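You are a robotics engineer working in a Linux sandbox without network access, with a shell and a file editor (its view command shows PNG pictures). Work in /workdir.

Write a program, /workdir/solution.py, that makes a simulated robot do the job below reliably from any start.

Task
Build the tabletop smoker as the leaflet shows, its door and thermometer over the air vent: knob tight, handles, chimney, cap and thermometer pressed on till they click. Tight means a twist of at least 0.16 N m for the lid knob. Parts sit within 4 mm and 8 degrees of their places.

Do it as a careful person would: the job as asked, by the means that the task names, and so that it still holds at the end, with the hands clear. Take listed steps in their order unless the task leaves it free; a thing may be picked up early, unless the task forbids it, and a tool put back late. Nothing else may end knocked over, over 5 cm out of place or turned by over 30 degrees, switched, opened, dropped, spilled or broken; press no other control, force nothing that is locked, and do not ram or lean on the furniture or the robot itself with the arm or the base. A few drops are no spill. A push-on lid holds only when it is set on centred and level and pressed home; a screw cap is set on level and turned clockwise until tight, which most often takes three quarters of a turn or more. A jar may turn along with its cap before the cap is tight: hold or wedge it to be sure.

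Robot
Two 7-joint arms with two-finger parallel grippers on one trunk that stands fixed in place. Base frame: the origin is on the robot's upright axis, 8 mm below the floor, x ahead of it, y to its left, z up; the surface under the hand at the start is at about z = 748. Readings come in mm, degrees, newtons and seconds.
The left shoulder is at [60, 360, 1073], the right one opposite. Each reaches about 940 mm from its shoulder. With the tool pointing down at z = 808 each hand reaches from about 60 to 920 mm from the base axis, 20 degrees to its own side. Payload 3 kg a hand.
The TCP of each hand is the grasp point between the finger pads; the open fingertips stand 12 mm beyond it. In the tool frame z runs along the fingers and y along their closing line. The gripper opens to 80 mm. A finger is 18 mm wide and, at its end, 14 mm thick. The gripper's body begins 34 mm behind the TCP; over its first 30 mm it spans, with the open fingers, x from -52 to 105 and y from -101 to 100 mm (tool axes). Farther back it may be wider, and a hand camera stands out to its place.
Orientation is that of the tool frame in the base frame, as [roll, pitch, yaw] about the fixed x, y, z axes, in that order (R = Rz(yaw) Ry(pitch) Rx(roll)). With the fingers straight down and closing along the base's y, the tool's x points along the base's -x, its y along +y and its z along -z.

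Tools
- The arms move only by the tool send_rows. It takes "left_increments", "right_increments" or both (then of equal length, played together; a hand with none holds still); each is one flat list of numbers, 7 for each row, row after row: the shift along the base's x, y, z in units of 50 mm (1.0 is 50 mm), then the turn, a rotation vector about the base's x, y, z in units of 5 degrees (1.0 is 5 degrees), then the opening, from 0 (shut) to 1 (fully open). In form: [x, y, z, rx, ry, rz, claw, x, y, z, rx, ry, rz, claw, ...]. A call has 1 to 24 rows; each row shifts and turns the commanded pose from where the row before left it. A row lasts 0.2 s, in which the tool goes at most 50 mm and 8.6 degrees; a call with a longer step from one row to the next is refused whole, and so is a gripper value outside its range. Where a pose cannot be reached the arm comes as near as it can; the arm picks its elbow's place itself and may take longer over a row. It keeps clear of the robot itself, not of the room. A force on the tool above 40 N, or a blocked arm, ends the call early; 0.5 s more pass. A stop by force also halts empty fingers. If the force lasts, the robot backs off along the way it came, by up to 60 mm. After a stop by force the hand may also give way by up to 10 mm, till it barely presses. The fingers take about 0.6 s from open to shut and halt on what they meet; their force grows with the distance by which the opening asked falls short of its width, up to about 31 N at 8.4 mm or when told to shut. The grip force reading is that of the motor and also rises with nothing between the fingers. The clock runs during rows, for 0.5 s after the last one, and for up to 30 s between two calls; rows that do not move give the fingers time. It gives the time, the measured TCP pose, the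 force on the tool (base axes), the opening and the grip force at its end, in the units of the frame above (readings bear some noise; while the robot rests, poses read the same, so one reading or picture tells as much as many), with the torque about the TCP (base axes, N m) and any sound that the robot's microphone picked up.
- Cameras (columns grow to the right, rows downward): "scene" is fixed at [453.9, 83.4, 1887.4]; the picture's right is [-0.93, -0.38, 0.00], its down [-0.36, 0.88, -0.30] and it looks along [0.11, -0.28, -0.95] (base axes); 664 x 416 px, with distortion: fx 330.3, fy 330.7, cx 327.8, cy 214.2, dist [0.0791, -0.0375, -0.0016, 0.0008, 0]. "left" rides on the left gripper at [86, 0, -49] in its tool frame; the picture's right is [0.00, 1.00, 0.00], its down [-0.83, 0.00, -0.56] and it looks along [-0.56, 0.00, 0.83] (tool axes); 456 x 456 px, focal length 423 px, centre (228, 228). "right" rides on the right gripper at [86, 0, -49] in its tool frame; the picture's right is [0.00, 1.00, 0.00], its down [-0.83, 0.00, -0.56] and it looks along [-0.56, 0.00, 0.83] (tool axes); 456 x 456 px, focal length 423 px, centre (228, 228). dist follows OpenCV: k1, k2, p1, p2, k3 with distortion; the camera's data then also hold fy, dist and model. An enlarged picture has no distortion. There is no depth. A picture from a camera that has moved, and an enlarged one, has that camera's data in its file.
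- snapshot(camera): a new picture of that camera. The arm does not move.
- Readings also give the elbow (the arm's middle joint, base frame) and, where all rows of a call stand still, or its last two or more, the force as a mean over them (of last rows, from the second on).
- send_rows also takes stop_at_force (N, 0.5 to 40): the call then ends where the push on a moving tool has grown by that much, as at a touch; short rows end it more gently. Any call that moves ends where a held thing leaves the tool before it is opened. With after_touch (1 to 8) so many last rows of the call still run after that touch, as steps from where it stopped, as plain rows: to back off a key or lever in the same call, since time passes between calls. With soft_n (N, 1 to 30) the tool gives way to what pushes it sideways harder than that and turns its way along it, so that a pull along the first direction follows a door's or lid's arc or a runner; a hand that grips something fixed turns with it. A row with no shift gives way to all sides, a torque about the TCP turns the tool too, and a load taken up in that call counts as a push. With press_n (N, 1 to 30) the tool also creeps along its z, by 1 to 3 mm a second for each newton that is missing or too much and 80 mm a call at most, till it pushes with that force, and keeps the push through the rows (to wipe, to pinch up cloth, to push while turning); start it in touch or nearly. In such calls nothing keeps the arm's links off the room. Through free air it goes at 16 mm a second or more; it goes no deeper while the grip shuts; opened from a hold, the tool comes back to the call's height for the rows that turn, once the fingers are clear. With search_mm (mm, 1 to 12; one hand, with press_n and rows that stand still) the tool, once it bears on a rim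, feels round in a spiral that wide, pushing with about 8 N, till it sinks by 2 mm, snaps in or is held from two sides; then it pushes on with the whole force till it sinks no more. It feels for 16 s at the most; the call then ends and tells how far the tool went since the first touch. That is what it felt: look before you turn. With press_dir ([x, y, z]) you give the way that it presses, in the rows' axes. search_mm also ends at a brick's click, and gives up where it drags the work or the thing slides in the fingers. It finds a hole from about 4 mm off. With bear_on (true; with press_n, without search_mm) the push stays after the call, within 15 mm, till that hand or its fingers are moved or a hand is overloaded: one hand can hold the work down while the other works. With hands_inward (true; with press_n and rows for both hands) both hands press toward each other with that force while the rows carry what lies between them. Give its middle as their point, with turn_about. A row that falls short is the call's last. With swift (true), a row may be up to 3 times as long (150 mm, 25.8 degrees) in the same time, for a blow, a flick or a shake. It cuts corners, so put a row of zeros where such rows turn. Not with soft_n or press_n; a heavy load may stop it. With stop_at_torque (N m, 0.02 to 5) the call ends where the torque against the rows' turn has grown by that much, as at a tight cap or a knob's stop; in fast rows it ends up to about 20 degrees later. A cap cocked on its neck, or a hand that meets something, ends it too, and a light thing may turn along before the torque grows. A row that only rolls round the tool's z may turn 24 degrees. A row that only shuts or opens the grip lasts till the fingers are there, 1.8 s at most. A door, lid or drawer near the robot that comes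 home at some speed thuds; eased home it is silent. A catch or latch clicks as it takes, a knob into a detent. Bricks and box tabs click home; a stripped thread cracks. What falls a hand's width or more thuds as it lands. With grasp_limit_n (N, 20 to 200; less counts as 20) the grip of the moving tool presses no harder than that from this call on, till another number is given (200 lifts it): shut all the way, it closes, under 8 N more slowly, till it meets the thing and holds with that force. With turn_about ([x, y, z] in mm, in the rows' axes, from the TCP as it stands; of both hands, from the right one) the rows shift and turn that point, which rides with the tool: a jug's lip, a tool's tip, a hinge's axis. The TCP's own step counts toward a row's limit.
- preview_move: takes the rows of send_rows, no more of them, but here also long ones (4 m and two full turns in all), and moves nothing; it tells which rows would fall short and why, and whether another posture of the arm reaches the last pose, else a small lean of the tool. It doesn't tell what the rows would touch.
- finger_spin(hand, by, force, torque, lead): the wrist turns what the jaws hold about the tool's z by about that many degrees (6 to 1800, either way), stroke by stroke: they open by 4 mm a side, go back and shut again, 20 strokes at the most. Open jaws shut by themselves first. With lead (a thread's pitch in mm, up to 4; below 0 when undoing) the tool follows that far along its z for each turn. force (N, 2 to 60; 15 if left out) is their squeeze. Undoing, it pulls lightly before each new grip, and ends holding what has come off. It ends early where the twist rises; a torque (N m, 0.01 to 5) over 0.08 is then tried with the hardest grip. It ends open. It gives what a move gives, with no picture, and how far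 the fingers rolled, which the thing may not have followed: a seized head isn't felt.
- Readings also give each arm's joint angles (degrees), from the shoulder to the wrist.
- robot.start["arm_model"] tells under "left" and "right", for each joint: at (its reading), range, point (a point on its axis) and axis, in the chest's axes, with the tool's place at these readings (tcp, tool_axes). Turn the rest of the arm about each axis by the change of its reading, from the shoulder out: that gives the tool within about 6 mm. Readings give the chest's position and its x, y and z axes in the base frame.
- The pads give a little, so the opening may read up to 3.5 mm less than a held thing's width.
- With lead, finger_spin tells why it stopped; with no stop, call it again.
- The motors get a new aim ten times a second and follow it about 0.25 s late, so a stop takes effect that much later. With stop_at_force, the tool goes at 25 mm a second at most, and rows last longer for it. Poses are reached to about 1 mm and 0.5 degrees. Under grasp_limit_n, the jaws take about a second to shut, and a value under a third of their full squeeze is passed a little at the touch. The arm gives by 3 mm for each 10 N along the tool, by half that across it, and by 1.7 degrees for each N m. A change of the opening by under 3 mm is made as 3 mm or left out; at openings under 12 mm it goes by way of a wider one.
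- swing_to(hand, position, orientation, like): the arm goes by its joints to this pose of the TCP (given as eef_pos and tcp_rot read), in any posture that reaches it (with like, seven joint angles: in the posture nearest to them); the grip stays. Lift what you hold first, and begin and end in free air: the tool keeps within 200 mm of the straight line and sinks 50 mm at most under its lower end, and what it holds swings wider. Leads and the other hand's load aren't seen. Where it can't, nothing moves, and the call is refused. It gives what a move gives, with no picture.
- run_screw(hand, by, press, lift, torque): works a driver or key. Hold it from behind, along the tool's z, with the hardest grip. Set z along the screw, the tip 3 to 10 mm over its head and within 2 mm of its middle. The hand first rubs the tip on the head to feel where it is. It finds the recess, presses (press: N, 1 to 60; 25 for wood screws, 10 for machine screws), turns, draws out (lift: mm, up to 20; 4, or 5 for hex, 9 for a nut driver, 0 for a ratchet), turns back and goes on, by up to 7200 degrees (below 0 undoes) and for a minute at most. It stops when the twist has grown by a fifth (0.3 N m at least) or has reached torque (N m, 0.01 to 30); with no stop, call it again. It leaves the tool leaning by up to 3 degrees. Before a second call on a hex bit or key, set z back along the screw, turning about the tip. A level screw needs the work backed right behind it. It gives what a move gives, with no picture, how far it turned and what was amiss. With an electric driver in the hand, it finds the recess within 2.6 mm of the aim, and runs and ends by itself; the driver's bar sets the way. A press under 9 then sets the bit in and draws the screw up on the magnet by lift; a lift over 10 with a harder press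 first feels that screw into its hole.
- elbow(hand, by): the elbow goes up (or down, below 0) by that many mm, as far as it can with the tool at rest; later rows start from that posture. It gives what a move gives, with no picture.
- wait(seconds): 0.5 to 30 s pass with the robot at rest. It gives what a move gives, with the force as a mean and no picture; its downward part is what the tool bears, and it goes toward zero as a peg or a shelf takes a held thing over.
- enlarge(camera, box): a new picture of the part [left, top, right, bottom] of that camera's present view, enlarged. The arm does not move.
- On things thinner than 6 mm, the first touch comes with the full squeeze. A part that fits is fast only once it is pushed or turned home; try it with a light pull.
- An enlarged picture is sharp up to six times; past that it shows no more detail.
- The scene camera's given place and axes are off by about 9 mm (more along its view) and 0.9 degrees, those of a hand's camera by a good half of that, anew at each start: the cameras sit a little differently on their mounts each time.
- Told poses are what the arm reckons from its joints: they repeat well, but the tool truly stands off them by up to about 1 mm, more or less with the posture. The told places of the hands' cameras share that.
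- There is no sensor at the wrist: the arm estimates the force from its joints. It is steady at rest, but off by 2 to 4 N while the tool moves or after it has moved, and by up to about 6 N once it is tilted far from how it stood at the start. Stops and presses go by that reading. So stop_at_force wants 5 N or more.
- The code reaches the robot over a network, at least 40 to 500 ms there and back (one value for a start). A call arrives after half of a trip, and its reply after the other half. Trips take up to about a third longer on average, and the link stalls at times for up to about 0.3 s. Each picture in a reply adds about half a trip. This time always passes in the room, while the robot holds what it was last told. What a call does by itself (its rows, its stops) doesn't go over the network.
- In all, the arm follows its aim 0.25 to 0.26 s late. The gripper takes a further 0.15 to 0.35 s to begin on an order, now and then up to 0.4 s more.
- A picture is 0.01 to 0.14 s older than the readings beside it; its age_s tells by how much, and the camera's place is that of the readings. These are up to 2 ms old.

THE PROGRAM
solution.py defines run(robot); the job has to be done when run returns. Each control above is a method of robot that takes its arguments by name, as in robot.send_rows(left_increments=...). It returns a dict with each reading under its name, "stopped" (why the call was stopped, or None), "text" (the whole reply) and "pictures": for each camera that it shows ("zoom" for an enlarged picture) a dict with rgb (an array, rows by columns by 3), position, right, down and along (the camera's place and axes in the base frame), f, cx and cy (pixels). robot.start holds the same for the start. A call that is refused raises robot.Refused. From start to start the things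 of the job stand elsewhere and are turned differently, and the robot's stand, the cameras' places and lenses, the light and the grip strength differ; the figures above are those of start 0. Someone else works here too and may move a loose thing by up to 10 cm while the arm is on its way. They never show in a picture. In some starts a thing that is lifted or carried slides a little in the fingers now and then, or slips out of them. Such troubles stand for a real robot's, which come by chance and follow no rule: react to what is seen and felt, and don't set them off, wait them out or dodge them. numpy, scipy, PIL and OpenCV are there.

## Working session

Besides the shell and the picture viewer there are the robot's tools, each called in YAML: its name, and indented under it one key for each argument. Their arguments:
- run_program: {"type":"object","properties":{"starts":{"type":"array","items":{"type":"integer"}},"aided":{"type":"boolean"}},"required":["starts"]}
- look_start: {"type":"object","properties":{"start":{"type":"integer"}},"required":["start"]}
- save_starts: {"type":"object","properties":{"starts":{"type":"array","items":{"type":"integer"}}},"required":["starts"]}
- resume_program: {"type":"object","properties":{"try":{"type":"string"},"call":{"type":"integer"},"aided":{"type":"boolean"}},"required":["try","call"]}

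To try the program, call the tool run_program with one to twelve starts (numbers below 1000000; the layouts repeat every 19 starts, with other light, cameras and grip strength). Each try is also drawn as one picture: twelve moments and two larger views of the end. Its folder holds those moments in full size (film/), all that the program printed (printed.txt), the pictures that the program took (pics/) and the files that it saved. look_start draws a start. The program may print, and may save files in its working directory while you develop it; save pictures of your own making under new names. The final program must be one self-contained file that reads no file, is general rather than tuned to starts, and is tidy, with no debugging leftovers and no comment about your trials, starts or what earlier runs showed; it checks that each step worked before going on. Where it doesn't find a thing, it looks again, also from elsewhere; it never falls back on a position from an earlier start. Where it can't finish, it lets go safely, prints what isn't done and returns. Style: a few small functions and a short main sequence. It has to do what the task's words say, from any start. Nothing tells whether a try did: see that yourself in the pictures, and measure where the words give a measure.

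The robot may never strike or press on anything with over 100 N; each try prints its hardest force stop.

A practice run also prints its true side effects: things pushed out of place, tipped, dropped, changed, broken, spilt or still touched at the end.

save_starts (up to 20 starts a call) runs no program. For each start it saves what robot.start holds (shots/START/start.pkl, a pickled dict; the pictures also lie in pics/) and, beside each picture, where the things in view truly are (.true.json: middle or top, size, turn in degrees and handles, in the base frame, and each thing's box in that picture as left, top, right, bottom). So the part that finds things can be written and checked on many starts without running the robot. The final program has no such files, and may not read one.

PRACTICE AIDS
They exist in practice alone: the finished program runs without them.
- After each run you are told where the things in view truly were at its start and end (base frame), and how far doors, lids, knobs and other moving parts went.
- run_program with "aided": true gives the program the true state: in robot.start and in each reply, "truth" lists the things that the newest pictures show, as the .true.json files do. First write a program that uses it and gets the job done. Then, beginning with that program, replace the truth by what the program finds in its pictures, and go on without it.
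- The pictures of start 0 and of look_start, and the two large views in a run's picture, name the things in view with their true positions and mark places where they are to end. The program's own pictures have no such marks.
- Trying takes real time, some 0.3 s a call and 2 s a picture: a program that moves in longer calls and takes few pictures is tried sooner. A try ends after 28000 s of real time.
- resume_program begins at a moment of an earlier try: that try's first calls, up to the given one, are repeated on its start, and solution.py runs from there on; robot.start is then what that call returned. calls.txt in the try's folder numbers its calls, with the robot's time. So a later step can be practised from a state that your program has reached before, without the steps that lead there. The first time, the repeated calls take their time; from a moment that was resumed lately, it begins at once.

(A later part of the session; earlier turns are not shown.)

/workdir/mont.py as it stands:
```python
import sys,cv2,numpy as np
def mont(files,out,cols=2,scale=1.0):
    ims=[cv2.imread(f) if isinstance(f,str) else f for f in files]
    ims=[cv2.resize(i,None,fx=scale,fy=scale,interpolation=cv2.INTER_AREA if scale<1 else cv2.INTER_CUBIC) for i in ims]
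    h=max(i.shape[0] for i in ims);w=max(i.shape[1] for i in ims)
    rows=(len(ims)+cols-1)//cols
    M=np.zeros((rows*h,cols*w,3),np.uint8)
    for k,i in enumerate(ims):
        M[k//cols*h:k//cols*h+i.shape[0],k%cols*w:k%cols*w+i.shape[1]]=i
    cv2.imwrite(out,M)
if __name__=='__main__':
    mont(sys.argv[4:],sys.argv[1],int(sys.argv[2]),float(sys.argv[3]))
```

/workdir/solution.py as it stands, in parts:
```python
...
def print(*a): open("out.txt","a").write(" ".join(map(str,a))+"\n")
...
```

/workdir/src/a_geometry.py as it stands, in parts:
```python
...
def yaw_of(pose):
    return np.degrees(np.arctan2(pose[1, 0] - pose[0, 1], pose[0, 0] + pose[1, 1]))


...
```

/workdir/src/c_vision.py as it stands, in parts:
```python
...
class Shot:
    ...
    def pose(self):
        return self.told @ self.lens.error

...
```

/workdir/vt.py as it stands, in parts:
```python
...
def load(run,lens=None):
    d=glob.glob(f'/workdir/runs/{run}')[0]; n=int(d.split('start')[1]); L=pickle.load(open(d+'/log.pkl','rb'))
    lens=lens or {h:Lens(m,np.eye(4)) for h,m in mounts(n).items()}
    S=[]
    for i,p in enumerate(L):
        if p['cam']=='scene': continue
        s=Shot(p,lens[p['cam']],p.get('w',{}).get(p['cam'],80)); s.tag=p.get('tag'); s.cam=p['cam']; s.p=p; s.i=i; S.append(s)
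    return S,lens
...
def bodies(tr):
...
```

```bash
cd /workdir && cat src/d_arm.py src/e_parts.py src/f_bench.py
```

```text
# ---------------------------------------------------------------- moving

DOWN = frame(pitch=180)
DOWNWARD = [0, 0, -1]
NEAREST, FARTHEST = 232, 717  # from the shoulder to the wrist
MOST_SPIN = 148  # of the hand, either way from the middle of its range


def tool_pose(position, yaw, tilt=0):
    """Fingers down, and leaning by the tilt away from the camera, which looks along the yaw."""
    return frame(*position, pitch=-tilt, yaw=yaw) @ DOWN


def raised(pose, height):
    return frame(z=height) @ pose


class Arm:
    """One arm with its latest readings."""

    def __init__(self, robot, name):
        self.robot, self.name, self.side = robot, name, 1 if name == "left" else -1
        self.shoulder = np.array([60, 360 * self.side, 1073])
        self.clicked = False
        self.note(robot.start)
        self.opening = min(self.width, 80)
        self.lens = Lens(inv(self.pose) @ camera_pose(robot.start["pictures"][name]), np.eye(4))
        self.home = tool_pose([390, 590 * self.side, 1200], 35 * self.side)

    def note(self, reply):
        self.pose = frame(*reply[self.name + "_eef_pos"], *reply[self.name + "_tcp_rot"])
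        self.width, self.joints = reply[self.name + "_width"], reply[self.name + "_joint angles"]
        self.push, self.twist = reply[self.name + "_ft_force"][2], reply[self.name + "_ft_torque"][2]
        self.clicked |= any("heard" in line and "snap" in line for line in reply["text"].splitlines())
        return reply["stopped"]

    def shoot(self):
        self.note(self.robot.wait(seconds=0.5))
        return Shot(self.robot.snapshot(camera=self.name)["pictures"][self.name], self.lens, self.width)

    def send(self, steps, **options):
        """Plays steps of a shift and a turn each. Gives why they were stopped, if they were."""
        rows = [[*step[:3] / 50, *step[3:] / 5, self.opening / 80] for step in steps]
        for first in range(0, len(rows), 24):
            increments = {self.name + "_increments": np.ravel(rows[first:first + 24]).tolist()}
            stopped = self.note(self.robot.send_rows(**increments, **options))
            if stopped:
                return stopped
        return None

    def follow(self, *poses, pace=45, **options):
        """Goes through the poses, at most by the pace in a row."""
        steps = []
        for before, after in zip((self.pose, *poses), poses):
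            step = np.r_[after[:3, 3] - before[:3, 3], turn_of(after @ inv(before))]
            count = int(max(norm(step[:3]) / pace, norm(step[3:]) / 8.4)) + 1
            steps += [step / count] * count
        return self.send(steps, **options)

    def move(self, *poses, **options):
        stopped = self.follow(*poses, **options)
        if stopped:
            raise Trouble(f"the {self.name} hand was stopped: {stopped}")

    def aim(self, pose):
        """Takes out what is left of the way to a pose near by."""
        for _ in range(3):
            if norm(self.pose[:3, 3] - pose[:3, 3]) < 0.4 and norm(turn_of(inv(self.pose) @ pose)) < 0.4:
                break
            self.move(pose, pace=10)

    def stay(self, rows, **options):
        return self.send(np.zeros((rows, 6)), **options)

    def jaws(self, opening):
        if opening != self.opening:
            self.opening = opening
            self.stay(3)

    def wrist(self, pose):
        """From the shoulder to the middle of the wrist."""
        axis = pose[:3, 2]
        flange = pose[:3, 3] - 207 * axis - self.shoulder
        outward = flange * [1, 1, 0]
        outward -= (outward @ axis) * axis
        return flange - 88 * outward / norm(outward)

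    def polar(self, pose):
        """Radius, bearing, height, spin and lean of a pose, seen from the shoulder."""
        x, y, z = pose[:3, 3] - self.shoulder
        bearing, yaw = np.degrees(np.arctan2(y, x)), yaw_of(pose @ DOWN)
        lean = turn_of(frame(yaw=-yaw) @ pose @ DOWN)
        return np.r_[np.hypot(x, y), bearing, z, wrap(yaw - bearing + 45 * self.side), lean]

    def from_polar(self, polar):
        """That pose, or the nearest to it within reach."""
        radius, bearing, z, spin = polar[:4]
        pose = frame(*self.shoulder, yaw=bearing) @ frame(radius, 0, z, yaw=spin - 45 * self.side)
        pose[:3, :3] = pose[:3, :3] @ Rotation.from_rotvec(polar[4:], degrees=True).as_matrix() @ DOWN[:3, :3]
        wrist = self.wrist(pose)
        out = norm(wrist[:2])
        allowed = np.clip(out, *np.sqrt((np.square([NEAREST, FARTHEST]) - wrist[2] ** 2).clip(0)))
        pose[:2, 3] += wrist[:2] * (allowed / out - 1)
        return pose

    def strain(self, pose):
        """How awkward a pose is for the arm: infinite if out of reach."""
        stretch, spin = norm(self.wrist(pose)), abs(self.polar(pose)[3])
        if not NEAREST < stretch < FARTHEST or spin > MOST_SPIN:
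            return np.inf
        return max(0, stretch - 690, 270 - stretch) / 4 + (spin / 90) ** 2

    def bodies(self, pose, opening):
        """The fingers, the hand and the forearm at a pose."""
        wrist = self.wrist(pose)
        forearm = frame(*self.shoulder + wrist, yaw=np.degrees(np.arctan2(wrist[1], wrist[0])))
        return [Body(finger_shape(round(opening)), pose), Body(WRIST, pose), Body(FOREARM, forearm)]

    def leg(self, start, end):
        change = abs(end - start)
        count = int(max(norm(change[:3] * [1, 12, 1]) / 40,
                        (abs((end - start)[[1, 3]].sum()) + norm(change[4:])) / 8)) + 1
        return [self.from_polar(polar) for polar in np.linspace(start, end, count + 1)]

    def travel(self, goal, obstacles, load=None):
        """Goes up, across and down to the goal, no higher than is needed to clear everything."""
        def is_clear(pose):
            carried = [Body(load.shape, pose @ load.pose)] if load else []
            return clearance(self.bodies(pose, max(self.width, self.opening)) + carried, obstacles, 25) >= 25

        start, end = self.polar(self.pose), self.polar(goal)
        for height in np.arange(min(start[2], end[2]), max(start[2], end[2], 130) + 25, 25):
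            over = [np.r_[polar[:2], max(polar[2], height), polar[3:]] for polar in (start, end)]
            if all(is_clear(pose) for pose in self.leg(*over)):
                break
        corners = [start, *over, end]
        poses = [pose for a, b in zip(corners, corners[1:]) for pose in self.leg(a, b)[1:]]
        self.move(*poses, pace=30 if load else 48)

    def park(self, obstacles):
        """Leaves the table to the other arm and straightens the elbow."""
        if norm(self.pose[:3, 3] - self.home[:3, 3]) > 20:
            self.travel(self.home, obstacles)
        if abs(self.joints[2]) > 20:
            orientation = Rotation.from_matrix(self.home[:3, :3]).as_euler("xyz", degrees=True)
            with contextlib.suppress(self.robot.Refused):
                self.note(self.robot.swing_to(hand=self.name, position=self.home[:3, 3].tolist(),
                                              orientation=orientation.tolist(), like=[-35, -29, 0, 128, 0, 80, 0]))


# ---------------------------------------------------------------- the leaflet

@dataclass(eq=False)
class Grip:
    """Where the middle of the pads goes on a part; they close along that frame's y."""
    at: np.ndarray
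    width: float
    opening: float
    cost: float = 0


@dataclass(eq=False)
class Part:
    name: str
    shape: Shape
    host: str  # the part that takes it
    seat: np.ndarray  # its place in the host's frame
    depth: float  # of its way in, from the first possible touch
    symmetry: int  # the turn after which it is the same again
    grips: list
    fastening: str = "loose"


ROUND = 15


def centre_grips(z, width):
    return [Grip(frame(x, 0, z), width, width + 16, cost=4 * abs(x)) for x in (0, -4, 4)]


HANDLE_GRIPS = [Grip(frame(side * x, 0, z), 16, 21, cost)
                for side in (1, -1) for x, z, cost in ((27, 28, 0), (32, 25, 2))]
PARTS = [
    Part("basket", BASKET, "bowl", frame(z=40), 8, ROUND, [Grip(frame(0, 48.5, 36), 3, 22)]),
    Part("chunk", CHUNK, "basket", frame(z=3), 20, ROUND, [Grip(frame(z=32), 36.5, 48)]),
    Part("barrel", BARREL, "bowl", frame(z=88), 12, 360,
         [Grip(at @ frame(0, 88.5, 123), 3, 20) for at in around(*range(0, 360, 10))]),
    Part("door", DOOR, "barrel", frame(-97, 0, 24), 47, 180,
         [Grip(frame(x, 0, z), 24, 38, cost) for x in (-4, 4) for z, cost in ((62, 0), (66, 3))]),
    Part("left handle", HANDLE, "barrel", frame(0, 113, 92.5), 13, 180, HANDLE_GRIPS, "push"),
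    Part("right handle", HANDLE, "barrel", frame(0, -113, 92.5), 13, 180, HANDLE_GRIPS, "push"),
    Part("pan", PAN, "barrel", frame(z=39), 35, ROUND,
         [Grip(frame(z=z), 18, 36, cost) for z, cost in ((61, 0), (65, 5))]),
    Part("grate", GRATE, "barrel", frame(z=112), 20, 180,
         [Grip(frame(z=18, yaw=90), 4, 22), Grip(frame(z=19), 34, 48, cost=6)]),
    Part("lid", LID, "barrel", frame(z=124), 8, 360,
         [Grip(at @ frame(z=67.5), 6, 22) for at in around(*range(0, 180, 15))]),
    Part("knob", KNOB, "lid", frame(z=60), 10, ROUND, centre_grips(25, 30), "screw"),
    Part("chimney", CHIMNEY, "lid", frame(45, 0, 56), 12, ROUND, centre_grips(49, 27.5), "press"),
    Part("cap", CAP, "chimney", frame(z=50), 10, ROUND, centre_grips(18, 38), "press"),
    Part("thermometer", THERMOMETER, "lid", frame(-46, 0, 28), 40, ROUND, centre_grips(48, 36), "press")]

# What there is to find at first: the shape, the turns to try for one that isn't round, and what it holds.
LAYOUT = {
    "barrel": (BARREL, None, {}), "bowl": (BOWL, None, {}), "lid": (LID, None, {}),
    "pan": (PAN, [0], {}), "grate": (GRATE, None, {}), "basket": (BASKET, [0], {}),
    "stand": (STAND, range(-56, 57, 8), {"thermometer": (0, 105, 10), "chimney": (0, 45, 10),
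                                         "cap": (0, -12, 10), "door": (0, -88, 10)}),
    "rest": (REST, range(-90, 90, 15), {"left handle": (0, 25, 7), "right handle": (0, -25, 7)}),
    "chunk": (CHUNK, [0], {}), "knob": (KNOB, [0], {})}
SHAPES = {part.name: part.shape for part in PARTS}


# ---------------------------------------------------------------- knowing where things are

# The left hand's x, y, z, yaw and tilt for a look over the table; the right hand mirrors them.
SURVEY = [(420, 560, 1200, 15, -12), (420, 320, 1200, 0, -4), (450, 80, 1200, -10, -14), (700, 250, 1180, 80, -10),
          (640, 360, 1130, 0, -20), (720, 420, 1180, -90, -2), (620, 300, 1150, -180, -25)]
LOOKING = 44  # the opening at which a hand's camera sees both fingers whole
SURE = 0.2  # the score from which a thing counts as seen


def cheapest(options, surcharge):
    """The best of (cost, option) pairs; the surcharge is only worked out where it can matter."""
    least, choice = np.inf, None
    for cost, option in sorted(options, key=lambda entry: entry[0]):
        if cost >= least:
            break
        cost += surcharge(option)
        if cost < least:
            least, choice = cost, option
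    return choice


class Bench:
    """The arms, and what is known of the things on the table."""

    def __init__(self, robot):
        self.arms = [Arm(robot, name) for name in ("left", "right")]
        self.table, self.things = 740, {}

    def others(self, *names):
        return [Body(TABLE, frame(z=self.table))] + [body for name, body in self.things.items() if name not in names]

    def use(self, arm):
        for other in self.arms:
            if other is not arm or abs(arm.joints[2]) > 40:
                other.park(self.others())

    def overview(self):
        shots = []
        for arm in self.arms:
            self.use(arm)
            arm.opening = LOOKING
            for x, y, z, yaw, tilt in SURVEY:
                arm.travel(tool_pose([x, y * arm.side, z], yaw * arm.side, tilt), self.others())
                shots.append(arm.shoot())
        return shots

    def is_free(self, body):
        """Whether the body stands apart from all that is known."""
        return all(norm((body.pose - other.pose)[:2, 3]) > 0.8 * sum(b.shape.bounds.high[:2].min() for b in (body, other))
                   for other in self.things.values())

    def find(self, name, shots):
        """Looks for a standing thing all over the table."""
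        shape, turns, contents = LAYOUT[name]
        whole = shape.drawing(False) if turns is None else Shape(
            *shape.solids, *(s for part, at in contents.items() for s in SHAPES[part].solids_at(frame(*at))))
        poses = [frame(x, y, self.table, yaw=yaw)
                 for x in range(350, 1000, 200) for y in range(-800, 700, 200) for yaw in turns or [0]]
        for mark, body in search(whole, poses, 104, shots, self.others()):
            if mark > SURE and self.is_free(body) and (name != "knob" or brownness(body, shots) > 0.7):
                body.shape = shape
                self.things[name] = turned_to_fit(body, shots, self.others()) if turns is None else body
                self.things.update({part: Body(SHAPES[part], body.pose @ frame(*at)) for part, at in contents.items()})
                return

    def survey(self):
        shots, lenses = self.overview(), [arm.lens for arm in self.arms]
        self.table = align_lenses(shots, lenses, self.table)
        for name in LAYOUT:
            self.find(name, shots)
        self.table = fit_lenses(shots, lenses, list(self.things.values()), self.table)

    def look(self, arm, name, yaw, distance, tilt=-20):
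        """A shot of a thing from about that side and distance."""
        body, others = self.things[name], self.others(name)
        points = apply(body.pose, body.shape.wire[::3])
        options = []
        for turn, lean, farther in itertools.product(range(-180, 180, 20), (0, -10, 10, 20, 35), (0, 50, 100, 170)):
            pose = tool_pose(body.middle, yaw + turn, tilt + lean)
            pose = pose @ frame(*-apply(arm.lens.mount, np.array([0, 0, distance + farther])))
            options.append((arm.strain(pose) + abs(turn) / 15 + abs(lean) / 5 + farther / 15, pose))

        def hindrance(pose):
            if clearance(arm.bodies(pose, 80), self.others(), 30) < 30:
                return np.inf
            eye = (pose @ arm.lens.mount)[:3, 3]
            return 40 * np.any([other.hides(points, eye) for other in others], axis=0).mean()

        pose = cheapest(options, hindrance)
        if pose is None:
            raise Trouble(f"the {arm.name} hand finds no view of the {name}")
        arm.opening = 80
        arm.travel(pose, self.others())
        return arm.shoot()

    def locate(self, name, shots, slack=STANDING):
        """Fits a thing anew near its known place. Tells whether it is there."""
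        others = self.others(name)
        body = scan(self.things[name], shots, grid(0.5, 5, 5), others, count=300)[1]
        fit(body, shots, slack, others)
        seen = score(body, shots[-1:], others) > SURE
        if seen:
            self.things[name] = body
        return seen


# ---------------------------------------------------------------- choosing a grasp

APPROACH = 35  # the straight way down to a part, and to the mouth of its seat


@dataclass
class Grasp:
    arm: Arm
    grip: Grip
    hold: np.ndarray  # the tool's pose in the part's frame
    turn: np.ndarray  # of the part in its seat


def holds(grip):
    """The tool's poses for a grip, each with its cost."""
    for flip, tilt in itertools.product((0, 180), (0, 8, -8, 16, -16, 24, -24, 32, -32, 40, -40, -47)):
        yield grip.cost + abs(tilt) / 4, grip.at @ tool_pose([0, 0, 0], flip, tilt) @ frame(z=-3)


def risk(arm, pose, opening, obstacles):
    """The cost of how narrowly the hand gets down to a pose."""
    ways = [arm.bodies(raised(pose, height), opening) for height in (0, 25, 60)]
    fingers = clearance([way[0] for way in ways], obstacles, 4)
    hand = clearance([body for way in ways for body in way[1:]], obstacles, 15) if fingers > 0.8 else 0
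    return 8 / fingers + 60 / hand - 6 if hand > 2.5 else np.inf


def choose_grasp(bench, part, seat, arms):
    """The arm and grasp that best take the part from where it is to the seat."""
    body, others = bench.things[part.name], bench.others(part.name)
    turns, options = around(*range(0, 360, part.symmetry)), []

    def ends(arm, grip, hold, pose, lift):
        for turn in turns:
            tool = pose @ turn @ hold
            strain = max(arm.strain(tool), arm.strain(raised(tool, lift)))
            if strain < np.inf:
                obstacles = others + [Body(part.shape, pose)]
                yield strain, turn, functools.cache(functools.partial(risk, arm, tool, grip.opening, obstacles))

    for arm, grip in itertools.product(arms, part.grips):
        for cost, hold in holds(grip):
            for take, put in itertools.product(ends(arm, grip, hold, body.pose, APPROACH),
                                               ends(arm, grip, hold, seat, part.depth + 15)):
                options.append((cost + take[0] + put[0], (arm, grip, hold, take, put)))
    choice = cheapest(options, lambda option: option[3][2]() + option[4][2]())
    if choice is None:
        return None
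    arm, grip, hold, take, put = choice
    return Grasp(arm, grip, take[1] @ hold, put[1] @ inv(take[1]))
```

```bash
cd /workdir && cat vt.py t3.py t4.py; cat solution.py | head -150
```

```text
import glob,pickle,sys,time
exec(''.join(open(f).read() for f in sorted(glob.glob('/workdir/src/*.py'))))
from mont import mont
np.set_printoptions(precision=2,suppress=True,linewidth=170)
def T(p,R): M=np.eye(4); M[:3,:3]=R; M[:3,3]=p; return M
def told(p): return T(p['position'],Rotation.from_matrix(np.transpose([p['right'],p['down'],p['along']])).as_matrix())
def mounts(n):
    st=pickle.load(open(f'/workdir/shots/{n%19}/start.pkl','rb'))
    return {h:inv(frame(*st[h+'_eef_pos'],*st[h+'_tcp_rot']))@told(st['pictures'][h]) for h in ('left','right')}
def load(run,lens=None):
    d=glob.glob(f'/workdir/runs/{run}')[0]; n=int(d.split('start')[1]); L=pickle.load(open(d+'/log.pkl','rb'))
    lens=lens or {h:Lens(m,np.eye(4)) for h,m in mounts(n).items()}
    S=[]
    for i,p in enumerate(L):
        if p['cam']=='scene': continue
        s=Shot(p,lens[p['cam']],p.get('w',{}).get(p['cam'],80)); s.tag=p.get('tag'); s.cam=p['cam']; s.p=p; s.i=i; S.append(s)
    return S,lens
def lens0():
    C=pickle.load(open('/workdir/cal0.pkl','rb')); return {h:Lens(m,frame(*C[h][:6])) for h,m in mounts(0).items()}
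NAMES=dict(bowl=(BOWL,3.2),basket=(BASKET,0),chunk=(CHUNK,0),barrel=(BARREL,-5.5),door=(DOOR,0),pan=(PAN,0),grate=(GRATE,0),lid=(LID,0),handle=(HANDLE,0),knob=(KNOB,0),chimney=(CHIMNEY,0),cap=(CAP,0),thermometer=(THERMOMETER,0),stand=(STAND,0),rest=(REST,0),leaflet=(LEAFLET,96))
FULL='fire bowl,charcoal basket,hickory chunk,smoker barrel,fire door,water pan,cooking grate,smoker lid,side handle,lid knob,chimney,chimney cap,lid thermometer,parts stand,handle rest,leaflet'.split(',')
def bodies(tr):
    W={}
    for x in tr:
        n=x['name'].split()[-1]
        if x['name'] in FULL:
            sh,dx=NAMES[n]; b=Body(sh,frame(*x['centre'][:2],x['foot_top_z'][0],yaw=x['yaw']+90)@frame(-dx))
            if n in W and n in('handle','leaflet') and norm(W[n].middle-b.middle)>5: n+='2'
            W[n]=b
    return W
def truth(run): return bodies(pickle.load(open(glob.glob(f'/workdir/runs/{run}')[0]+'/truth.pkl','rb')))
RUNS=[f'015_start{n}' for n in(1,2,3,4)]+[f'016_start{n}' for n in(8,9,11,13,14,15,17,19)]
def draw(s,bs,others=(),size=456,crop=True,label='',flip=True):
    px=[s.project(s.outline(b,[o for o in list(others)+list(bs)])[0]) for b in bs]
    px=np.vstack(px) if px else np.zeros((0,2))
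    c,r=((px.max(0)+px.min(0))/2,np.ptp(px,axis=0).max()/2*1.12+6) if crop and len(px) else (s.size/2,s.size[0]/2)
    k=size/2/r*(-1 if flip else 1); M=np.array([[k,0,size/2-k*c[0]],[0,k,size/2-k*c[1]]])
    im=cv2.warpAffine(s.rgb[...,::-1].copy(),M,(size,size),flags=cv2.INTER_CUBIC); im=(255*(im/255.)**.7).astype(np.uint8)
    for q in px@M[:,:2].T+M[:,2]: cv2.circle(im,tuple(np.int32(q*16)),10,(0,255,0),-1,cv2.LINE_AA,4)
    cv2.putText(im,str(label),(3,14),0,.5,(0,255,255)); return im
def show(ims,cols=4): mont(ims,'/workdir/pics/a.png',cols)
from vt import *
from multiprocessing import Pool
cv2.setNumThreads(1)
ON={'stand':[('thermometer',THERMOMETER,frame(0,105,10)),('chimney',CHIMNEY,frame(0,45,10)),('cap',CAP,frame(0,-12,10)),('door',DOOR,frame(0,-88,10))],'rest':[('handle',HANDLE,frame(0,25,7)),('handle2',HANDLE,frame(0,-25,7))]}
def one(r):
    A,l=load(r); S=A[:14]; W=truth(r); t=time.time(); Z=W['bowl'].pose[2,3]
    z=align_lenses(S,list(l.values()),740); F={}; sc={}
    for k,sh,yaws in [('barrel',BARREL,[0]),('bowl',BOWL,[0]),('lid',LID,[0]),('pan',PAN,[0]),('grate',GRATE,range(-60,61,30)),('stand',STAND,range(-48,49,8)),('rest',REST,range(-60,61,15)),('basket',BASKET,[0]),('chunk',CHUNK,[0]),('knob',KNOB,[0])]:
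        full=Shape(*sh.solids,*[s for _,p,at in ON.get(k,[]) for s in p.solids_at(at)])
        sc[k],b=search(full,[frame(x,y,z,yaw=a) for x in range(350,1000,200) for y in range(-800,700,200) for a in yaws],104,S,F.values())
        if k in('barrel','bowl','lid'): b=turned_to_fit(b,S,F.values())
        F[k]=Body(sh,b.pose)
        for n,p,at in ON.get(k,[]): F[n]=Body(p,b.pose@at)
    t1=time.time(); z2=fit_lenses(S,list(l.values()),list(F.values()),z)
    out=f'{r[4:]} dz {z-Z:.1f} {z2-Z:.1f} {t1-t:.0f}+{time.time()-t1:.0f}s '
    E={k:np.r_[(inv(W[k].pose)@b.pose)[:2,3],yaw_of(inv(W[k].pose)@b.pose),sc.get(k,0)] for k,b in F.items() if k in W}
    return out,E,dict(err={h:l[h].error for h in l},W={k:b.pose for k,b in F.items()},Z=z2)
with Pool(2) as p: R=p.map(one,RUNS,1)
pickle.dump({r:x[2] for r,x in zip(RUNS,R)},open('cal.pkl','wb'))
print([x[0] for x in R])
for k in R[0][1]:
    E=np.array([x[1][k] for x in R if k in x[1]]); print(k,len(E),'med',np.median(E,0),'maxdev',abs(E-np.median(E,0)).max(0))
from vt import *
import json
from multiprocessing import Pool
class R: pass
def one(n):
    r=R(); r.start=pickle.load(open(f'shots/{n}/start.pkl','rb')); b=Bench(r)
    W=bodies([t for c in('scene','left','right') for t in json.load(open(f'shots/{n}/pics/000_{c}.true.json'))['things']])
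    W['left handle']=W.pop('handle'); W['right handle']=W.pop('handle2'); b.things=W; b.table=W['bowl'].pose[2,3]; out=f'{n}: '; t=time.time()
    for p in PARTS:
        seat=W[p.host].pose@p.seat
        if p.name in W:
            g=choose_grasp(b,p,seat,b.arms)
            if g is None: out+=f'{p.name}:NONE '
            else:
                a,c=W[p.name].pose@g.hold,seat@g.turn@g.hold; o=b.others(p.name)
                k=risk(g.arm,a,g.grip.opening,b.others()),risk(g.arm,c,g.grip.opening,o+[Body(p.shape,seat)])
                out+=f"{p.name[:4]}:{g.arm.name[0]}{-np.degrees(np.arcsin(a[2,0])):.0f}"+(f"({k[0]:.0f},{k[1]:.0f})" if max(k)>4 else '')+('*' if g.grip.cost else '')+' '
        W[p.name]=Body(p.shape,seat)
    return out+f'{time.time()-t:.0f}s'
with Pool(2) as p:
    for o in p.imap(one,range(19)): print(o,flush=True)
import numpy as np, time, pickle
from scipy.spatial.transform import Rotation as Rot
DOWN=np.diag([-1.,1,-1])
def Rz(a): return Rot.from_euler('z',a,degrees=True).as_matrix()
def Ry(a): return Rot.from_euler('y',a,degrees=True).as_matrix()
def Rx(a): return Rot.from_euler('x',a,degrees=True).as_matrix()
def ori(yaw,tilt=0,roll=0): return Rz(yaw)@Ry(-tilt)@Rx(roll)@DOWN
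class Dev:
    def __init__(s,robot):
        s.r=robot; s.last=dict(robot.start); s.open={h:min(1,robot.start[h+'_width']/80) for h in('left','right')}; s.log=[]
    def upd(s,r):
        s.last.update(r); return r
    def pose(s,h): return np.array(s.last[h+'_eef_pos']),Rot.from_euler('xyz',s.last[h+'_tcp_rot'],degrees=True).as_matrix()
    def split(s,h,p,R):
        ax=np.cross([0,0,-1],R[:,2]); n=np.linalg.norm(ax); t=ax/max(n,1e-9)*np.arctan2(n,-R[2,2])
        Y=Rot.from_rotvec(-t).as_matrix()@R@DOWN; yaw=np.degrees(np.arctan2(Y[1,0],Y[0,0]))
        sg=1 if h=='left' else -1; mid=np.degrees(np.arctan2(p[1]-360*sg,p[0]-60))-45*sg
        return np.r_[p,np.degrees(t),(yaw-mid+180)%360-180+mid]
    def go(s,h,p,R=None,op=None,step=45,**kw):
        p0,R0=s.pose(h)
        if R is None: R=R0
        if op is not None: s.open[h]=op/80
        a,b=s.split(h,p0,R0),s.split(h,np.array(p,float),R); d=b-a
        n=int(max(1,np.ceil(np.linalg.norm(d[:3])/step),np.ceil((np.linalg.norm(d[3:6])+abs(d[6]))/8)))
        rows=[];Rp=R0
        for k in range(1,n+1):
            c=a+d*k/n; Rk=Rot.from_rotvec(c[3:6],degrees=True).as_matrix()@Rz(c[6])@DOWN
            rows.append(list(d[:3]/n/50)+list(Rot.from_matrix(Rk@Rp.T).as_rotvec(degrees=True)/5)+[s.open[h]]); Rp=Rk
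        for k in range(0,n,24):
            r=s.upd(s.r.send_rows(**{h+'_increments':[float(x) for x in np.ravel(rows[k:k+24])]},**kw))
            if r['stopped']: print('STOP',r['stopped'][:75]); break
        return r
    def rows(s,h,rows,**kw):
        return s.upd(s.r.send_rows(**{h+'_increments':[float(x) for r in rows for x in list(np.array(r[:3])/50)+list(np.array((list(r)+[0,0,0])[3:6])/5)+[s.open[h]]]},**kw))
    def st(s,h,tag=''):
        l=s.last; print(tag,l['clock'],l[h+'_eef_pos'],l[h+'_tcp_rot'],'F',l[h+'_ft_force'],'T',l[h+'_ft_torque'],'w',l[h+'_width'],l[h+'_grasp_force'],'q',l[h+'_joint angles'],[x for x in l['text'].split('\n') if not x.startswith(('left_','right_','chest','clock')) and 'joints allow' not in x])
    def view(s,h,target,dist,R):
        along=R@np.array([-.562,0,.827]); p=np.array(target)-along*dist-R@np.array([86,0,-49.])
        r=s.go(h,p,R); s.upd(s.r.wait(seconds=.6))
        if np.linalg.norm(s.pose(h)[0]-p)>3: print('view short',p.round(),(s.pose(h)[0]-p).round(1))
    def snap(s,cam,tag='',box=None):
        r=s.r.snapshot(camera=cam) if box is None else s.r.enlarge(camera=cam,box=box)
        p=dict(list(r['pictures'].values())[0]); p['cam']=cam; p['tag']=tag; p['truth']=r.get('truth')
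        p['tools']={h:s.pose(h) for h in ('left','right')}; p['q']={h:s.last[h+'_joint angles'] for h in ('left','right')}; p['w']={h:s.last[h+'_width'] for h in ('left','right')}
        s.log.append(p); return p
    def save(s): pickle.dump(s.log,open('log.pkl','wb'))
    def tr(s,*names,cam='scene',box=None):
        q=s.snap(cam,names[0],box)
        for x in q['truth']:
            if any(n in x['name'] for n in names): print('   TRUE',x['name'],x['centre'],x['yaw']+90,x['tilt'],x['foot_top_z'])
    def s(s,h,tag=''):
        l=s.last; print(tag,l[h+'_eef_pos'],'F',l[h+'_ft_force'],'T',l[h+'_ft_torque'],'w',l[h+'_width'],[x[:150] for x in l['text'].split('\n') if not x.startswith(('left_','right_','chest','clock','stopped in')) and 'joints allow' not in x])
    def pick(s,h,p,R,op,up=1050):
        p=np.array(p,float); s.go(h,[p[0],p[1],up],R,op); s.go(h,p+[0,0,40],R); s.go(h,p+[0,0,20],R); s.go(h,p,R,stop_at_force=8); s.s(h,'at')
        s.open[h]=0; s.rows(h,[[0,0,0]]*3); s.rows(h,[[0,0,10]]*5); s.go(h,[p[0],p[1],up],R); s.s(h,'lifted')
    def over(s,h,p,R,dz,up=1050):
        p=np.array(p,float); s.go(h,[p[0],p[1],up],R,step=30); s.go(h,p+[0,0,dz+3],R,step=30); s.go(h,p+[0,0,dz],R)
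    def leave(s,h,op,up=1050):
        s.open[h]=op/80; s.rows(h,[[0,0,0]]*3); p,R=s.pose(h); s.go(h,p-R[:,2]*30,step=10); p,R=s.pose(h); s.go(h,[p[0],p[1],up])
def posture(h,p,R):
    sg=1 if h=='left' else -1; S=np.array([60,360*sg,1073.]); z=R[:,2]; F=np.array(p)-207*z-S
    fore=F*[1,1,0]
    for _ in range(12):
        u=fore-(fore@z)*z; u/=np.linalg.norm(u); W=F-88*u; D=np.linalg.norm(W)
        el=np.arcsin(W[2]/D)+np.arccos(np.clip((326.6**2+D*D-392.8**2)/(2*326.6*D),-1,1)); az=np.arctan2(W[1],W[0])
        out=np.array([np.cos(az),np.sin(az),0]); E=326.6*(out*np.cos(el)+[0,0,np.sin(el)])
        e2=np.arctan2((W-E)[2],(W-E)@out)-np.radians(12.1); fore=out*np.cos(e2)+[0,0,np.sin(e2)]
        if fore@u<0: fore=-fore
    fore=out*np.cos(e2)+[0,0,np.sin(e2)]; side=np.cross([0,0,1],out); a6=np.cross(u,z)
    q2=90-np.degrees(el)-14.6; q4=90-q2-np.degrees(e2)
    ang=lambda a,b,n: np.degrees(np.arctan2(np.cross(a,b)@n,a@b))
    return np.array([-sg*np.degrees(az),q2,0,q4,-sg*ang(side,a6,fore),90+ang(fore,u,a6),(-sg*ang(u,-R[:,0],z)+225)%360-225]).round(1),round(D)
def print(*a): open("out.txt","a").write(" ".join(map(str,a))+"\n")
def run(robot):
    d=Dev(robot); t=time.time(); T={}
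    def note(p):
        for x in p['truth'] or []: T[x['name'],round(x['centre'][1]/25) if 'side handle'==x['name'] else 0]=x
    SG={'left':1,'right':-1}
    def park(h): d.go(h,[390,590*SG[h],1200],ori(35*SG[h]))
    for h in SG: p,R=d.pose(h); d.go(h,[p[0],p[1],1200]); park(h)
    note(d.snap('scene','scene'))
    for h,s in SG.items():
        for x,y,z,yaw,tilt in [(400,560,1200,15,-12),(430,320,1200,0,-12),(430,80,1200,-10,-12),(700,250,1200,80,-10),(640,360,1130,-0,-10),(700,420,1200,-90,-10),(620,300,1150,-180,-15)]:
            d.go(h,[x,y*s,z],ori(yaw*s,tilt)); d.st(h); d.upd(robot.wait(seconds=.5)); note(d.snap(h,'survey'))
        d.go(h,[500,360*s,1200],ori(0)); park(h); d.st(h,'before elbow'); d.upd(robot.elbow(hand=h,by=200)); d.st(h,'after')
    for h,s in SG.items():
        things=[x for x in T.values() if x['name'].split()[-1] in('bowl','basket','chunk','barrel','door','pan','grate','lid','handle','knob','chimney') and (x['centre'][1]>-50)==(h=='left')]
        for x in sorted(things,key=lambda x:-s*x['centre'][1]):
            c=np.array(x['centre']); c[2]=800; az=np.degrees(np.arctan2(c[1]-360*s,c[0]-60)); r=np.hypot(c[1]-360*s,c[0]-60)
            d.view(h,c,290,ori(az,0 if r>560 else -15 if r>420 else -30)); note(d.snap(h,x['name']))
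        p,R=d.pose(h); d.go(h,[min(p[0],600),p[1],1150]); park(h)
    pickle.dump(list(T.values()),open('truth.pkl','wb'))
    d.save(); print(' '*1900,time.time()-t)
```

```bash
cd /workdir && ls runs runs/016* | head -80; cat sh.py; tail -60 solution.py
```

```text
runs:
002_start0
003_start0
004_start0
005_start0
006_start0
007_start0
008_start0
009_start0
010_start0
011_start0
012_start0
013_start0
014_start0
015_start1
015_start2
015_start3
015_start4
016_start11
016_start13
016_start14
016_start15
016_start17
016_start19
016_start8
016_start9

runs/016_start11:
calls.txt
film
film.png
log.pkl
out.txt
pics
printed.txt
solution.py
truth.pkl

runs/016_start13:
calls.txt
film
film.png
log.pkl
out.txt
pics
printed.txt
solution.py
truth.pkl

runs/016_start14:
calls.txt
film
film.png
log.pkl
out.txt
pics
printed.txt
solution.py
truth.pkl

runs/016_start15:
calls.txt
film
film.png
log.pkl
out.txt
pics
printed.txt
solution.py
truth.pkl

runs/016_start17:
calls.txt
film
film.png
log.pkl
out.txt
pics
printed.txt
solution.py
import sys,pickle,glob,cv2
from mont import mont
run=glob.glob(f'runs/{sys.argv[1]}*')[0]
L=pickle.load(open(run+'/log.pkl','rb'))
idx=eval(sys.argv[2]); flip=len(sys.argv)>5
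ims=[]
for i in idx:
    im=L[i]['rgb'][...,::-1]
    if flip: im=im[::-1,::-1]
    im=im.copy(); cv2.putText(im,f"{i} {L[i].get('tag','')}",(3,14),0,.5,(0,255,255)); ims.append(im)
mont(ims,'pics/a.png',int(sys.argv[3]),float(sys.argv[4]))
        return s.upd(s.r.send_rows(**{h+'_increments':[float(x) for r in rows for x in list(np.array(r[:3])/50)+list(np.array((list(r)+[0,0,0])[3:6])/5)+[s.open[h]]]},**kw))
    def st(s,h,tag=''):
        l=s.last; print(tag,l['clock'],l[h+'_eef_pos'],l[h+'_tcp_rot'],'F',l[h+'_ft_force'],'T',l[h+'_ft_torque'],'w',l[h+'_width'],l[h+'_grasp_force'],'q',l[h+'_joint angles'],[x for x in l['text'].split('\n') if not x.startswith(('left_','right_','chest','clock')) and 'joints allow' not in x])
    def view(s,h,target,dist,R):
        along=R@np.array([-.562,0,.827]); p=np.array(target)-along*dist-R@np.array([86,0,-49.])
        r=s.go(h,p,R); s.upd(s.r.wait(seconds=.6))
        if np.linalg.norm(s.pose(h)[0]-p)>3: print('view short',p.round(),(s.pose(h)[0]-p).round(1))
    def snap(s,cam,tag='',box=None):
        r=s.r.snapshot(camera=cam) if box is None else s.r.enlarge(camera=cam,box=box)
        p=dict(list(r['pictures'].values())[0]); p['cam']=cam; p['tag']=tag; p['truth']=r.get('truth')
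        p['tools']={h:s.pose(h) for h in ('left','right')}; p['q']={h:s.last[h+'_joint angles'] for h in ('left','right')}; p['w']={h:s.last[h+'_width'] for h in ('left','right')}
        s.log.append(p); return p
    def save(s): pickle.dump(s.log,open('log.pkl','wb'))
    def tr(s,*names,cam='scene',box=None):
        q=s.snap(cam,names[0],box)
        for x in q['truth']:
            if any(n in x['name'] for n in names): print('   TRUE',x['name'],x['centre'],x['yaw']+90,x['tilt'],x['foot_top_z'])
    def s(s,h,tag=''):
        l=s.last; print(tag,l[h+'_eef_pos'],'F',l[h+'_ft_force'],'T',l[h+'_ft_torque'],'w',l[h+'_width'],[x[:150] for x in l['text'].split('\n') if not x.startswith(('left_','right_','chest','clock','stopped in')) and 'joints allow' not in x])
    def pick(s,h,p,R,op,up=1050):
        p=np.array(p,float); s.go(h,[p[0],p[1],up],R,op); s.go(h,p+[0,0,40],R); s.go(h,p+[0,0,20],R); s.go(h,p,R,stop_at_force=8); s.s(h,'at')
        s.open[h]=0; s.rows(h,[[0,0,0]]*3); s.rows(h,[[0,0,10]]*5); s.go(h,[p[0],p[1],up],R); s.s(h,'lifted')
    def over(s,h,p,R,dz,up=1050):
        p=np.array(p,float); s.go(h,[p[0],p[1],up],R,step=30); s.go(h,p+[0,0,dz+3],R,step=30); s.go(h,p+[0,0,dz],R)
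    def leave(s,h,op,up=1050):
        s.open[h]=op/80; s.rows(h,[[0,0,0]]*3); p,R=s.pose(h); s.go(h,p-R[:,2]*30,step=10); p,R=s.pose(h); s.go(h,[p[0],p[1],up])
def posture(h,p,R):
    sg=1 if h=='left' else -1; S=np.array([60,360*sg,1073.]); z=R[:,2]; F=np.array(p)-207*z-S
    fore=F*[1,1,0]
    for _ in range(12):
        u=fore-(fore@z)*z; u/=np.linalg.norm(u); W=F-88*u; D=np.linalg.norm(W)
        el=np.arcsin(W[2]/D)+np.arccos(np.clip((326.6**2+D*D-392.8**2)/(2*326.6*D),-1,1)); az=np.arctan2(W[1],W[0])
        out=np.array([np.cos(az),np.sin(az),0]); E=326.6*(out*np.cos(el)+[0,0,np.sin(el)])
        e2=np.arctan2((W-E)[2],(W-E)@out)-np.radians(12.1); fore=out*np.cos(e2)+[0,0,np.sin(e2)]
        if fore@u<0: fore=-fore
    fore=out*np.cos(e2)+[0,0,np.sin(e2)]; side=np.cross([0,0,1],out); a6=np.cross(u,z)
    q2=90-np.degrees(el)-14.6; q4=90-q2-np.degrees(e2)
    ang=lambda a,b,n: np.degrees(np.arctan2(np.cross(a,b)@n,a@b))
    return np.array([-sg*np.degrees(az),q2,0,q4,-sg*ang(side,a6,fore),90+ang(fore,u,a6),(-sg*ang(u,-R[:,0],z)+225)%360-225]).round(1),round(D)
def print(*a): open("out.txt","a").write(" ".join(map(str,a))+"\n")
def run(robot):
    d=Dev(robot); t=time.time(); T={}
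    def note(p):
        for x in p['truth'] or []: T[x['name'],round(x['centre'][1]/25) if 'side handle'==x['name'] else 0]=x
    SG={'left':1,'right':-1}
    def park(h): d.go(h,[390,590*SG[h],1200],ori(35*SG[h]))
    for h in SG: p,R=d.pose(h); d.go(h,[p[0],p[1],1200]); park(h)
    note(d.snap('scene','scene'))
    for h,s in SG.items():
        for x,y,z,yaw,tilt in [(400,560,1200,15,-12),(430,320,1200,0,-12),(430,80,1200,-10,-12),(700,250,1200,80,-10),(640,360,1130,-0,-10),(700,420,1200,-90,-10),(620,300,1150,-180,-15)]:
            d.go(h,[x,y*s,z],ori(yaw*s,tilt)); d.st(h); d.upd(robot.wait(seconds=.5)); note(d.snap(h,'survey'))
        d.go(h,[500,360*s,1200],ori(0)); park(h); d.st(h,'before elbow'); d.upd(robot.elbow(hand=h,by=200)); d.st(h,'after')
    for h,s in SG.items():
        things=[x for x in T.values() if x['name'].split()[-1] in('bowl','basket','chunk','barrel','door','pan','grate','lid','handle','knob','chimney') and (x['centre'][1]>-50)==(h=='left')]
        for x in sorted(things,key=lambda x:-s*x['centre'][1]):
            c=np.array(x['centre']); c[2]=800; az=np.degrees(np.arctan2(c[1]-360*s,c[0]-60)); r=np.hypot(c[1]-360*s,c[0]-60)
            d.view(h,c,290,ori(az,0 if r>560 else -15 if r>420 else -30)); note(d.snap(h,x['name']))
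        p,R=d.pose(h); d.go(h,[min(p[0],600),p[1],1150]); park(h)
    pickle.dump(list(T.values()),open('truth.pkl','wb'))
    d.save(); print(' '*1900,time.time()-t)
```

View /workdir/start0/pics/000_scene.png

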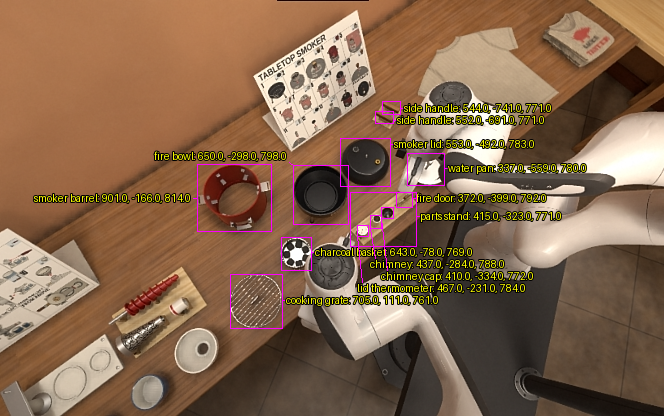

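```bash
cd /workdir && cat > t5.py <<'E'
from vt import *
import json
class R: pass
for n in range(19):
    W=bodies([t for c in('scene','left','right') for t in json.load(open(f'shots/{n}/pics/000_{c}.true.json'))['things']])
    S=np.array([60,-360]); f=lambda k:(W[k].pose[:2,3].round().astype(int).tolist(),round(yaw_of(W[k].pose)),round(norm(W[k].pose[:2,3]-S))) if k in W else None
    near=sorted((round(norm(W[k].pose[:2,3]-(W['handle'].pose[:2,3]+W['handle2'].pose[:2,3])/2)),k) for k in W if k not in('handle','handle2','rest'))[:2]
    print(n,'bowl',f('bowl'),'h',f('handle'),f('handle2'),near)
E
python3 t5.py; cat runs/011_start0/printed.txt | cut -c1-200 | head -60
```

```text
0 bowl ([647, -296], -29, 591) h ([552, -691], -9, 593) ([544, -741], -9, 616) [(224, 'lid'), (263, 'pan')]
1 bowl ([722, 55], 11, 781) h ([896, -315], -14, 837) ([884, -364], -14, 824) [(102, 'knob'), (207, 'lid')]
2 bowl ([736, 33], 28, 782) h ([898, -354], -16, 838) ([885, -402], -16, 826) [(94, 'knob'), (207, 'lid')]
3 bowl ([732, 58], 20, 791) h ([904, -326], 35, 845) ([933, -367], 35, 873) [(207, 'pan'), (219, 'lid')]
4 bowl ([750, 31], 9, 793) h ([870, -324], 22, 811) ([889, -370], 22, 829) [(176, 'lid'), (188, 'pan')]
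5 bowl ([722, 118], 23, 816) h ([912, -258], 9, 858) ([920, -307], 9, 862) [(158, 'knob'), (224, 'lid')]
6 bowl ([723, -36], 28, 738) h ([925, -408], -1, 866) ([925, -458], -1, 871) [(203, 'pan'), (214, 'knob')]
7 bowl ([744, -76], 11, 741) h ([910, -408], 21, 851) ([927, -455], 21, 872) [(169, 'lid'), (225, 'pan')]
8 bowl ([701, -256], -21, 649) h ([617, -668], -49, 636) ([579, -701], -49, 621) [(220, 'lid'), (240, 'pan')]
9 bowl ([696, 136], 17, 807) h ([876, -208], 17, 830) ([890, -256], 17, 836) [(90, 'knob'), (188, 'lid')]
10 bowl ([737, 59], 10, 796) h ([916, -298], -12, 858) ([906, -347], -12, 846) [(184, 'knob'), (201, 'lid')]
11 bowl ([697, -160], -25, 668) h ([621, -558], -9, 595) ([614, -607], -9, 607) [(208, 'lid'), (240, 'pan')]
12 bowl ([726, 29], 18, 771) h ([899, -338], 28, 839) ([922, -383], 28, 862) [(125, 'knob'), (206, 'lid')]
13 bowl ([679, -268], 0, 626) h ([548, -634], 7, 560) ([554, -684], 7, 591) [(98, 'knob'), (169, 'lid')]
14 bowl ([679, -285], -28, 624) h ([580, -693], -27, 617) ([557, -738], -27, 624) [(104, 'knob'), (223, 'lid')]
15 bowl ([786, -61], -23, 785) h ([718, -438], -22, 663) ([699, -484], -22, 651) [(180, 'knob'), (185, 'lid')]
16 bowl ([735, 47], 9, 788) h ([829, -350], 34, 769) ([857, -392], 34, 798) [(91, 'knob'), (204, 'pan')]
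17 bowl ([763, 56], 19, 817) h ([918, -347], 0, 858) ([917, -397], 0, 858) [(118, 'knob'), (244, 'lid')]
18 bowl ([738, 9], 14, 772) h ([923, -372], -4, 863) ([920, -422], -4, 862) [(104, 'knob'), (215, 'lid')]
open [703.6, -195.4, 961.4] F [0.4, 0.9, 15.5] T [-0.52, 0.23, -0.07] w 21.3 []
STOP stopped in row 1 (right hand): the force on the tool changed by as much as 
touch [702.1, -197.5, 973.9] F [0.9, -0.8, 1.5] T [0.09, -0.21, 0.12] w 0.0 []
6 [702.3, -197.5, 973.8] F [0.6, -1.0, 5.6] T [0.09, -0.17, 0.11] w 0.0 []
8 [702.5, -197.4, 973.8] F [-1.9, -0.8, 7.7] T [-0.02, -0.29, 0.1] w 0.0 []
10 [702.3, -197.4, 973.7] F [-0.8, -0.6, 9.2] T [0.01, -0.31, 0.06] w 0.0 []
12 [702.3, -197.4, 973.7] F [-0.3, -1.4, 11.7] T [0.08, -0.27, 0.07] w 0.0 []
14 [702.6, -197.2, 973.6] F [-1.5, -1.4, 14.1] T [0.07, -0.27, 0.11] w 0.0 []
17 [702.8, -197.1, 972.7] F [-0.7, -1.5, 16.7] T [0.07, -0.04, 0.07] w 0.0 ['heard: snap']
20 [703.4, -196.7, 972.5] F [-1.1, 0.2, 20.0] T [0.07, -0.01, 0.04] w 0.0 []
25 [703.6, -196.6, 972.5] F [-0.2, 0.4, 25.1] T [0.06, 0.05, 0.04] w 0.0 []
   TRUE fire bowl [650.0, -298.0, 798.0] -29.0 0 [748.0, 848.0]
   TRUE side handle [701.0, -199.0, 945.0] -29.0 0 [929.0, 960.0]
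   TRUE side handle [544.0, -740.0, 771.0] -9.0 0 [755.0, 786.0]
at [511.5, -734.9, 782.9] F [1.1, 0.1, 2.8] T [0.1, -0.04, 0.08] w 36.0 []
lifted [511.1, -736.0, 1019.7] F [0.4, 0.3, -1.4] T [-0.04, 0.02, 0.07] w 15.4 []
STOP stopped in row 1 (right hand): the force on the tool changed by as much as 
handle [563.0, -380.1, 957.4] F [0.9, -0.9, 0.1] T [0.06, -0.03, 0.16] w 15.4 []
   TRUE side handle [702.0, -196.0, 945.0] -28.0 0 [929.0, 960.0]
   TRUE side handle [595.0, -394.0, 946.0] -26.0 0 [931.0, 962.0]
STOP stopped in row 1 (right hand): the force on the tool changed by as much as 
touch [592.1, -395.8, 973.0] F [0.9, -0.5, 2.0] T [-0.07, 0.08, 0.16] w 0.0 ['heard: snap']
6 [592.3, -395.9, 972.8] F [-0.8, -0.7, 5.8] T [-0.12, -0.04, 0.16] w 0.0 []
8 [592.6, -395.8, 972.8] F [-1.3, -0.4, 7.9] T [-0.14, 0.03, 0.15] w 0.0 []
10 [592.9, -395.8, 972.9] F [-2.5, -0.7, 10.2] T [-0.11, 0.0, 0.14] w 0.0 []
12 [593.1, -395.8, 972.9] F [-3.1, -0.4, 12.4] T [-0.11, 0.03, 0.14] w 0.0 []
14 [593.1, -395.7, 972.8] F [-1.4, 0.3, 14.0] T [-0.09, 0.04, 0.13] w 0.0 []
17 [593.2, -395.6, 972.8] F [-1.0, -1.4, 16.0] T [-0.12, 0.06, 0.16] w 0.0 []
20 [593.4, -395.9, 972.8] F [-3.3, -0.2, 20.3] T [-0.06, 0.1, 0.14] w 0.0 []
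25 [593.4, -395.7, 972.8] F [-3.8, -1.5, 24.7] T [-0.08, 0.11, 0.16] w 0.0 []
   TRUE fire bowl [650.0, -298.0, 798.0] -29.0 0 [748.0, 848.0]
   TRUE side handle [702.0, -196.0, 945.0] -28.0 0 [929.0, 960.0]
   TRUE side handle [595.0, -394.0, 945.0] -26.0 0 [929.0, 960.0]
at [336.9, -558.4, 806.2] F [1.1, 0.2, 1.4] T [-0.08, -0.11, 0.19] w 40.0 []
lifted [337.1, -559.0, 1079.7] F [0.2, -0.4, -3.1] T [-0.07, -0.05, 0.08] w 17.4 []
STOP stopped in row 3 (right hand): the force on the tool changed by as much as 
pan [647.3, -296.4, 933.9] F [0.0, -0.5, -0.4] T [-0.02, -0.13, 0.14] w 17.4 []
   TRUE water pan [647.0, -297.0, 907.0] -35.0 0 [875.0, 939.0]
at [704.6, 110.7, 770.6] F [0.3, -0.3, 1.3] T [-0.05, -0.04, 0.05] w 24.5 []
lifted [705.5, 110.5, 830.4] F [1.4, -0.1, -2.5] T [0.09, 0.05, 0.14] w 3.7 []
STOP stopped in row 1 (right hand): the force on the tool changed by as much as 
grate [647.1, -297.1, 970.2] F [0.1, -1.2, 2.6] T [0.13, -0.03, 0.05] w 3.7 []
   TRUE cooking grate [647.0, -297.0, 961.0] -29.0 0 [948.0, 974.0]
at [554.0, -492.9, 818.3] F [-0.1, 0.2, 1.6] T [-0.07, -0.09, 0.23] w 23.7 []
lifted [553.9, -492.1, 1080.2] F [-0.2, -0.2, -5.5] T [0.12, -0.22, -0.09] w 5.3 []
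STOP stopped in row 1 (right hand): the force on the tool changed by as much as 
lid [647.2, -296.7, 1030.3] F [1.0, -0.5, -1.1] T [0.1, -0.2, 0.02] w 5.3 []
   TRUE smoker lid [647.0, -296.0, 995.0] -28.0 0 [960.0, 1030.0]
at [401.0, -750.4, 777.2] F [1.1, -0.7, -0.2] T [0.13, -0.12, 0.07] w 50.2 []
lifted [402.2, -750.4, 1099.5] F [0.7, -0.1, -0.4] T [-0.16, -0.05, -0.11] w 29.0 []
STOP stopped in row 1 (right hand): the force on the tool changed by as much as 
knob [647.1, -296.5, 1049.7] F [0.9, -0.8, 1.3] T [-0.02, -0.12, 0.07] w 29.0 []
   TRUE lid knob [647.0, -296.0, 1037.0] -74.0 0 [1020.0, 1055.0]
spin 370.9 [646.9, -296.7, 1048.1] [-179.2, -0.8, -119.0] F [0.1, -0.4, 0.2] T [0.01, -0.11, 0.12] w 45.3 0.1 q [-17.6, 9.2, 25.2, 111.4, -5.8, 60.3, -50.8] ['fingers rolled: 720.0', 'strokes: 6']
   TRUE smoker lid [647.0, -297.0, 995.0] -29.0 0 [960.0, 1030.0]
   TRUE lid knob [647.0, -297.0, 1035.0] -75.0 0 [1018.0, 1052.0]
spin 426.2 [646.8, -296.7, 1047.3] [-179.3, -0.8, -119.4] F [-0.1, 0.1, 0.7] T [0.1, -0.2, 0.18] w 45.9 0.0 q [-5.4, 8.6, 12.4, 111.4, -3.4, 60.1, -52.1] ['fingers rolled: 720.0', 'strokes: 6']
   TRUE smoker lid [647.0, -297.0, 995.0] -33.0 0 [960.0, 1030.0]
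   TRUE lid knob [647.0, -297.0, 1034.0] -63.0 0 [1017.0, 1051.0]
spin 487.6 [646.7, -297.5, 1047.3] [-178.8, -0.9, -119.1] F [1.1, -0.9, -1.7] T [0.19, 0.09, 0.09] w 45.0 0.1 q [-1.4, 8.2, 8.2, 111.8, -3.0, 59.6, -52.7] ['fingers rolled: 720.0', 'strokes: 6']
```

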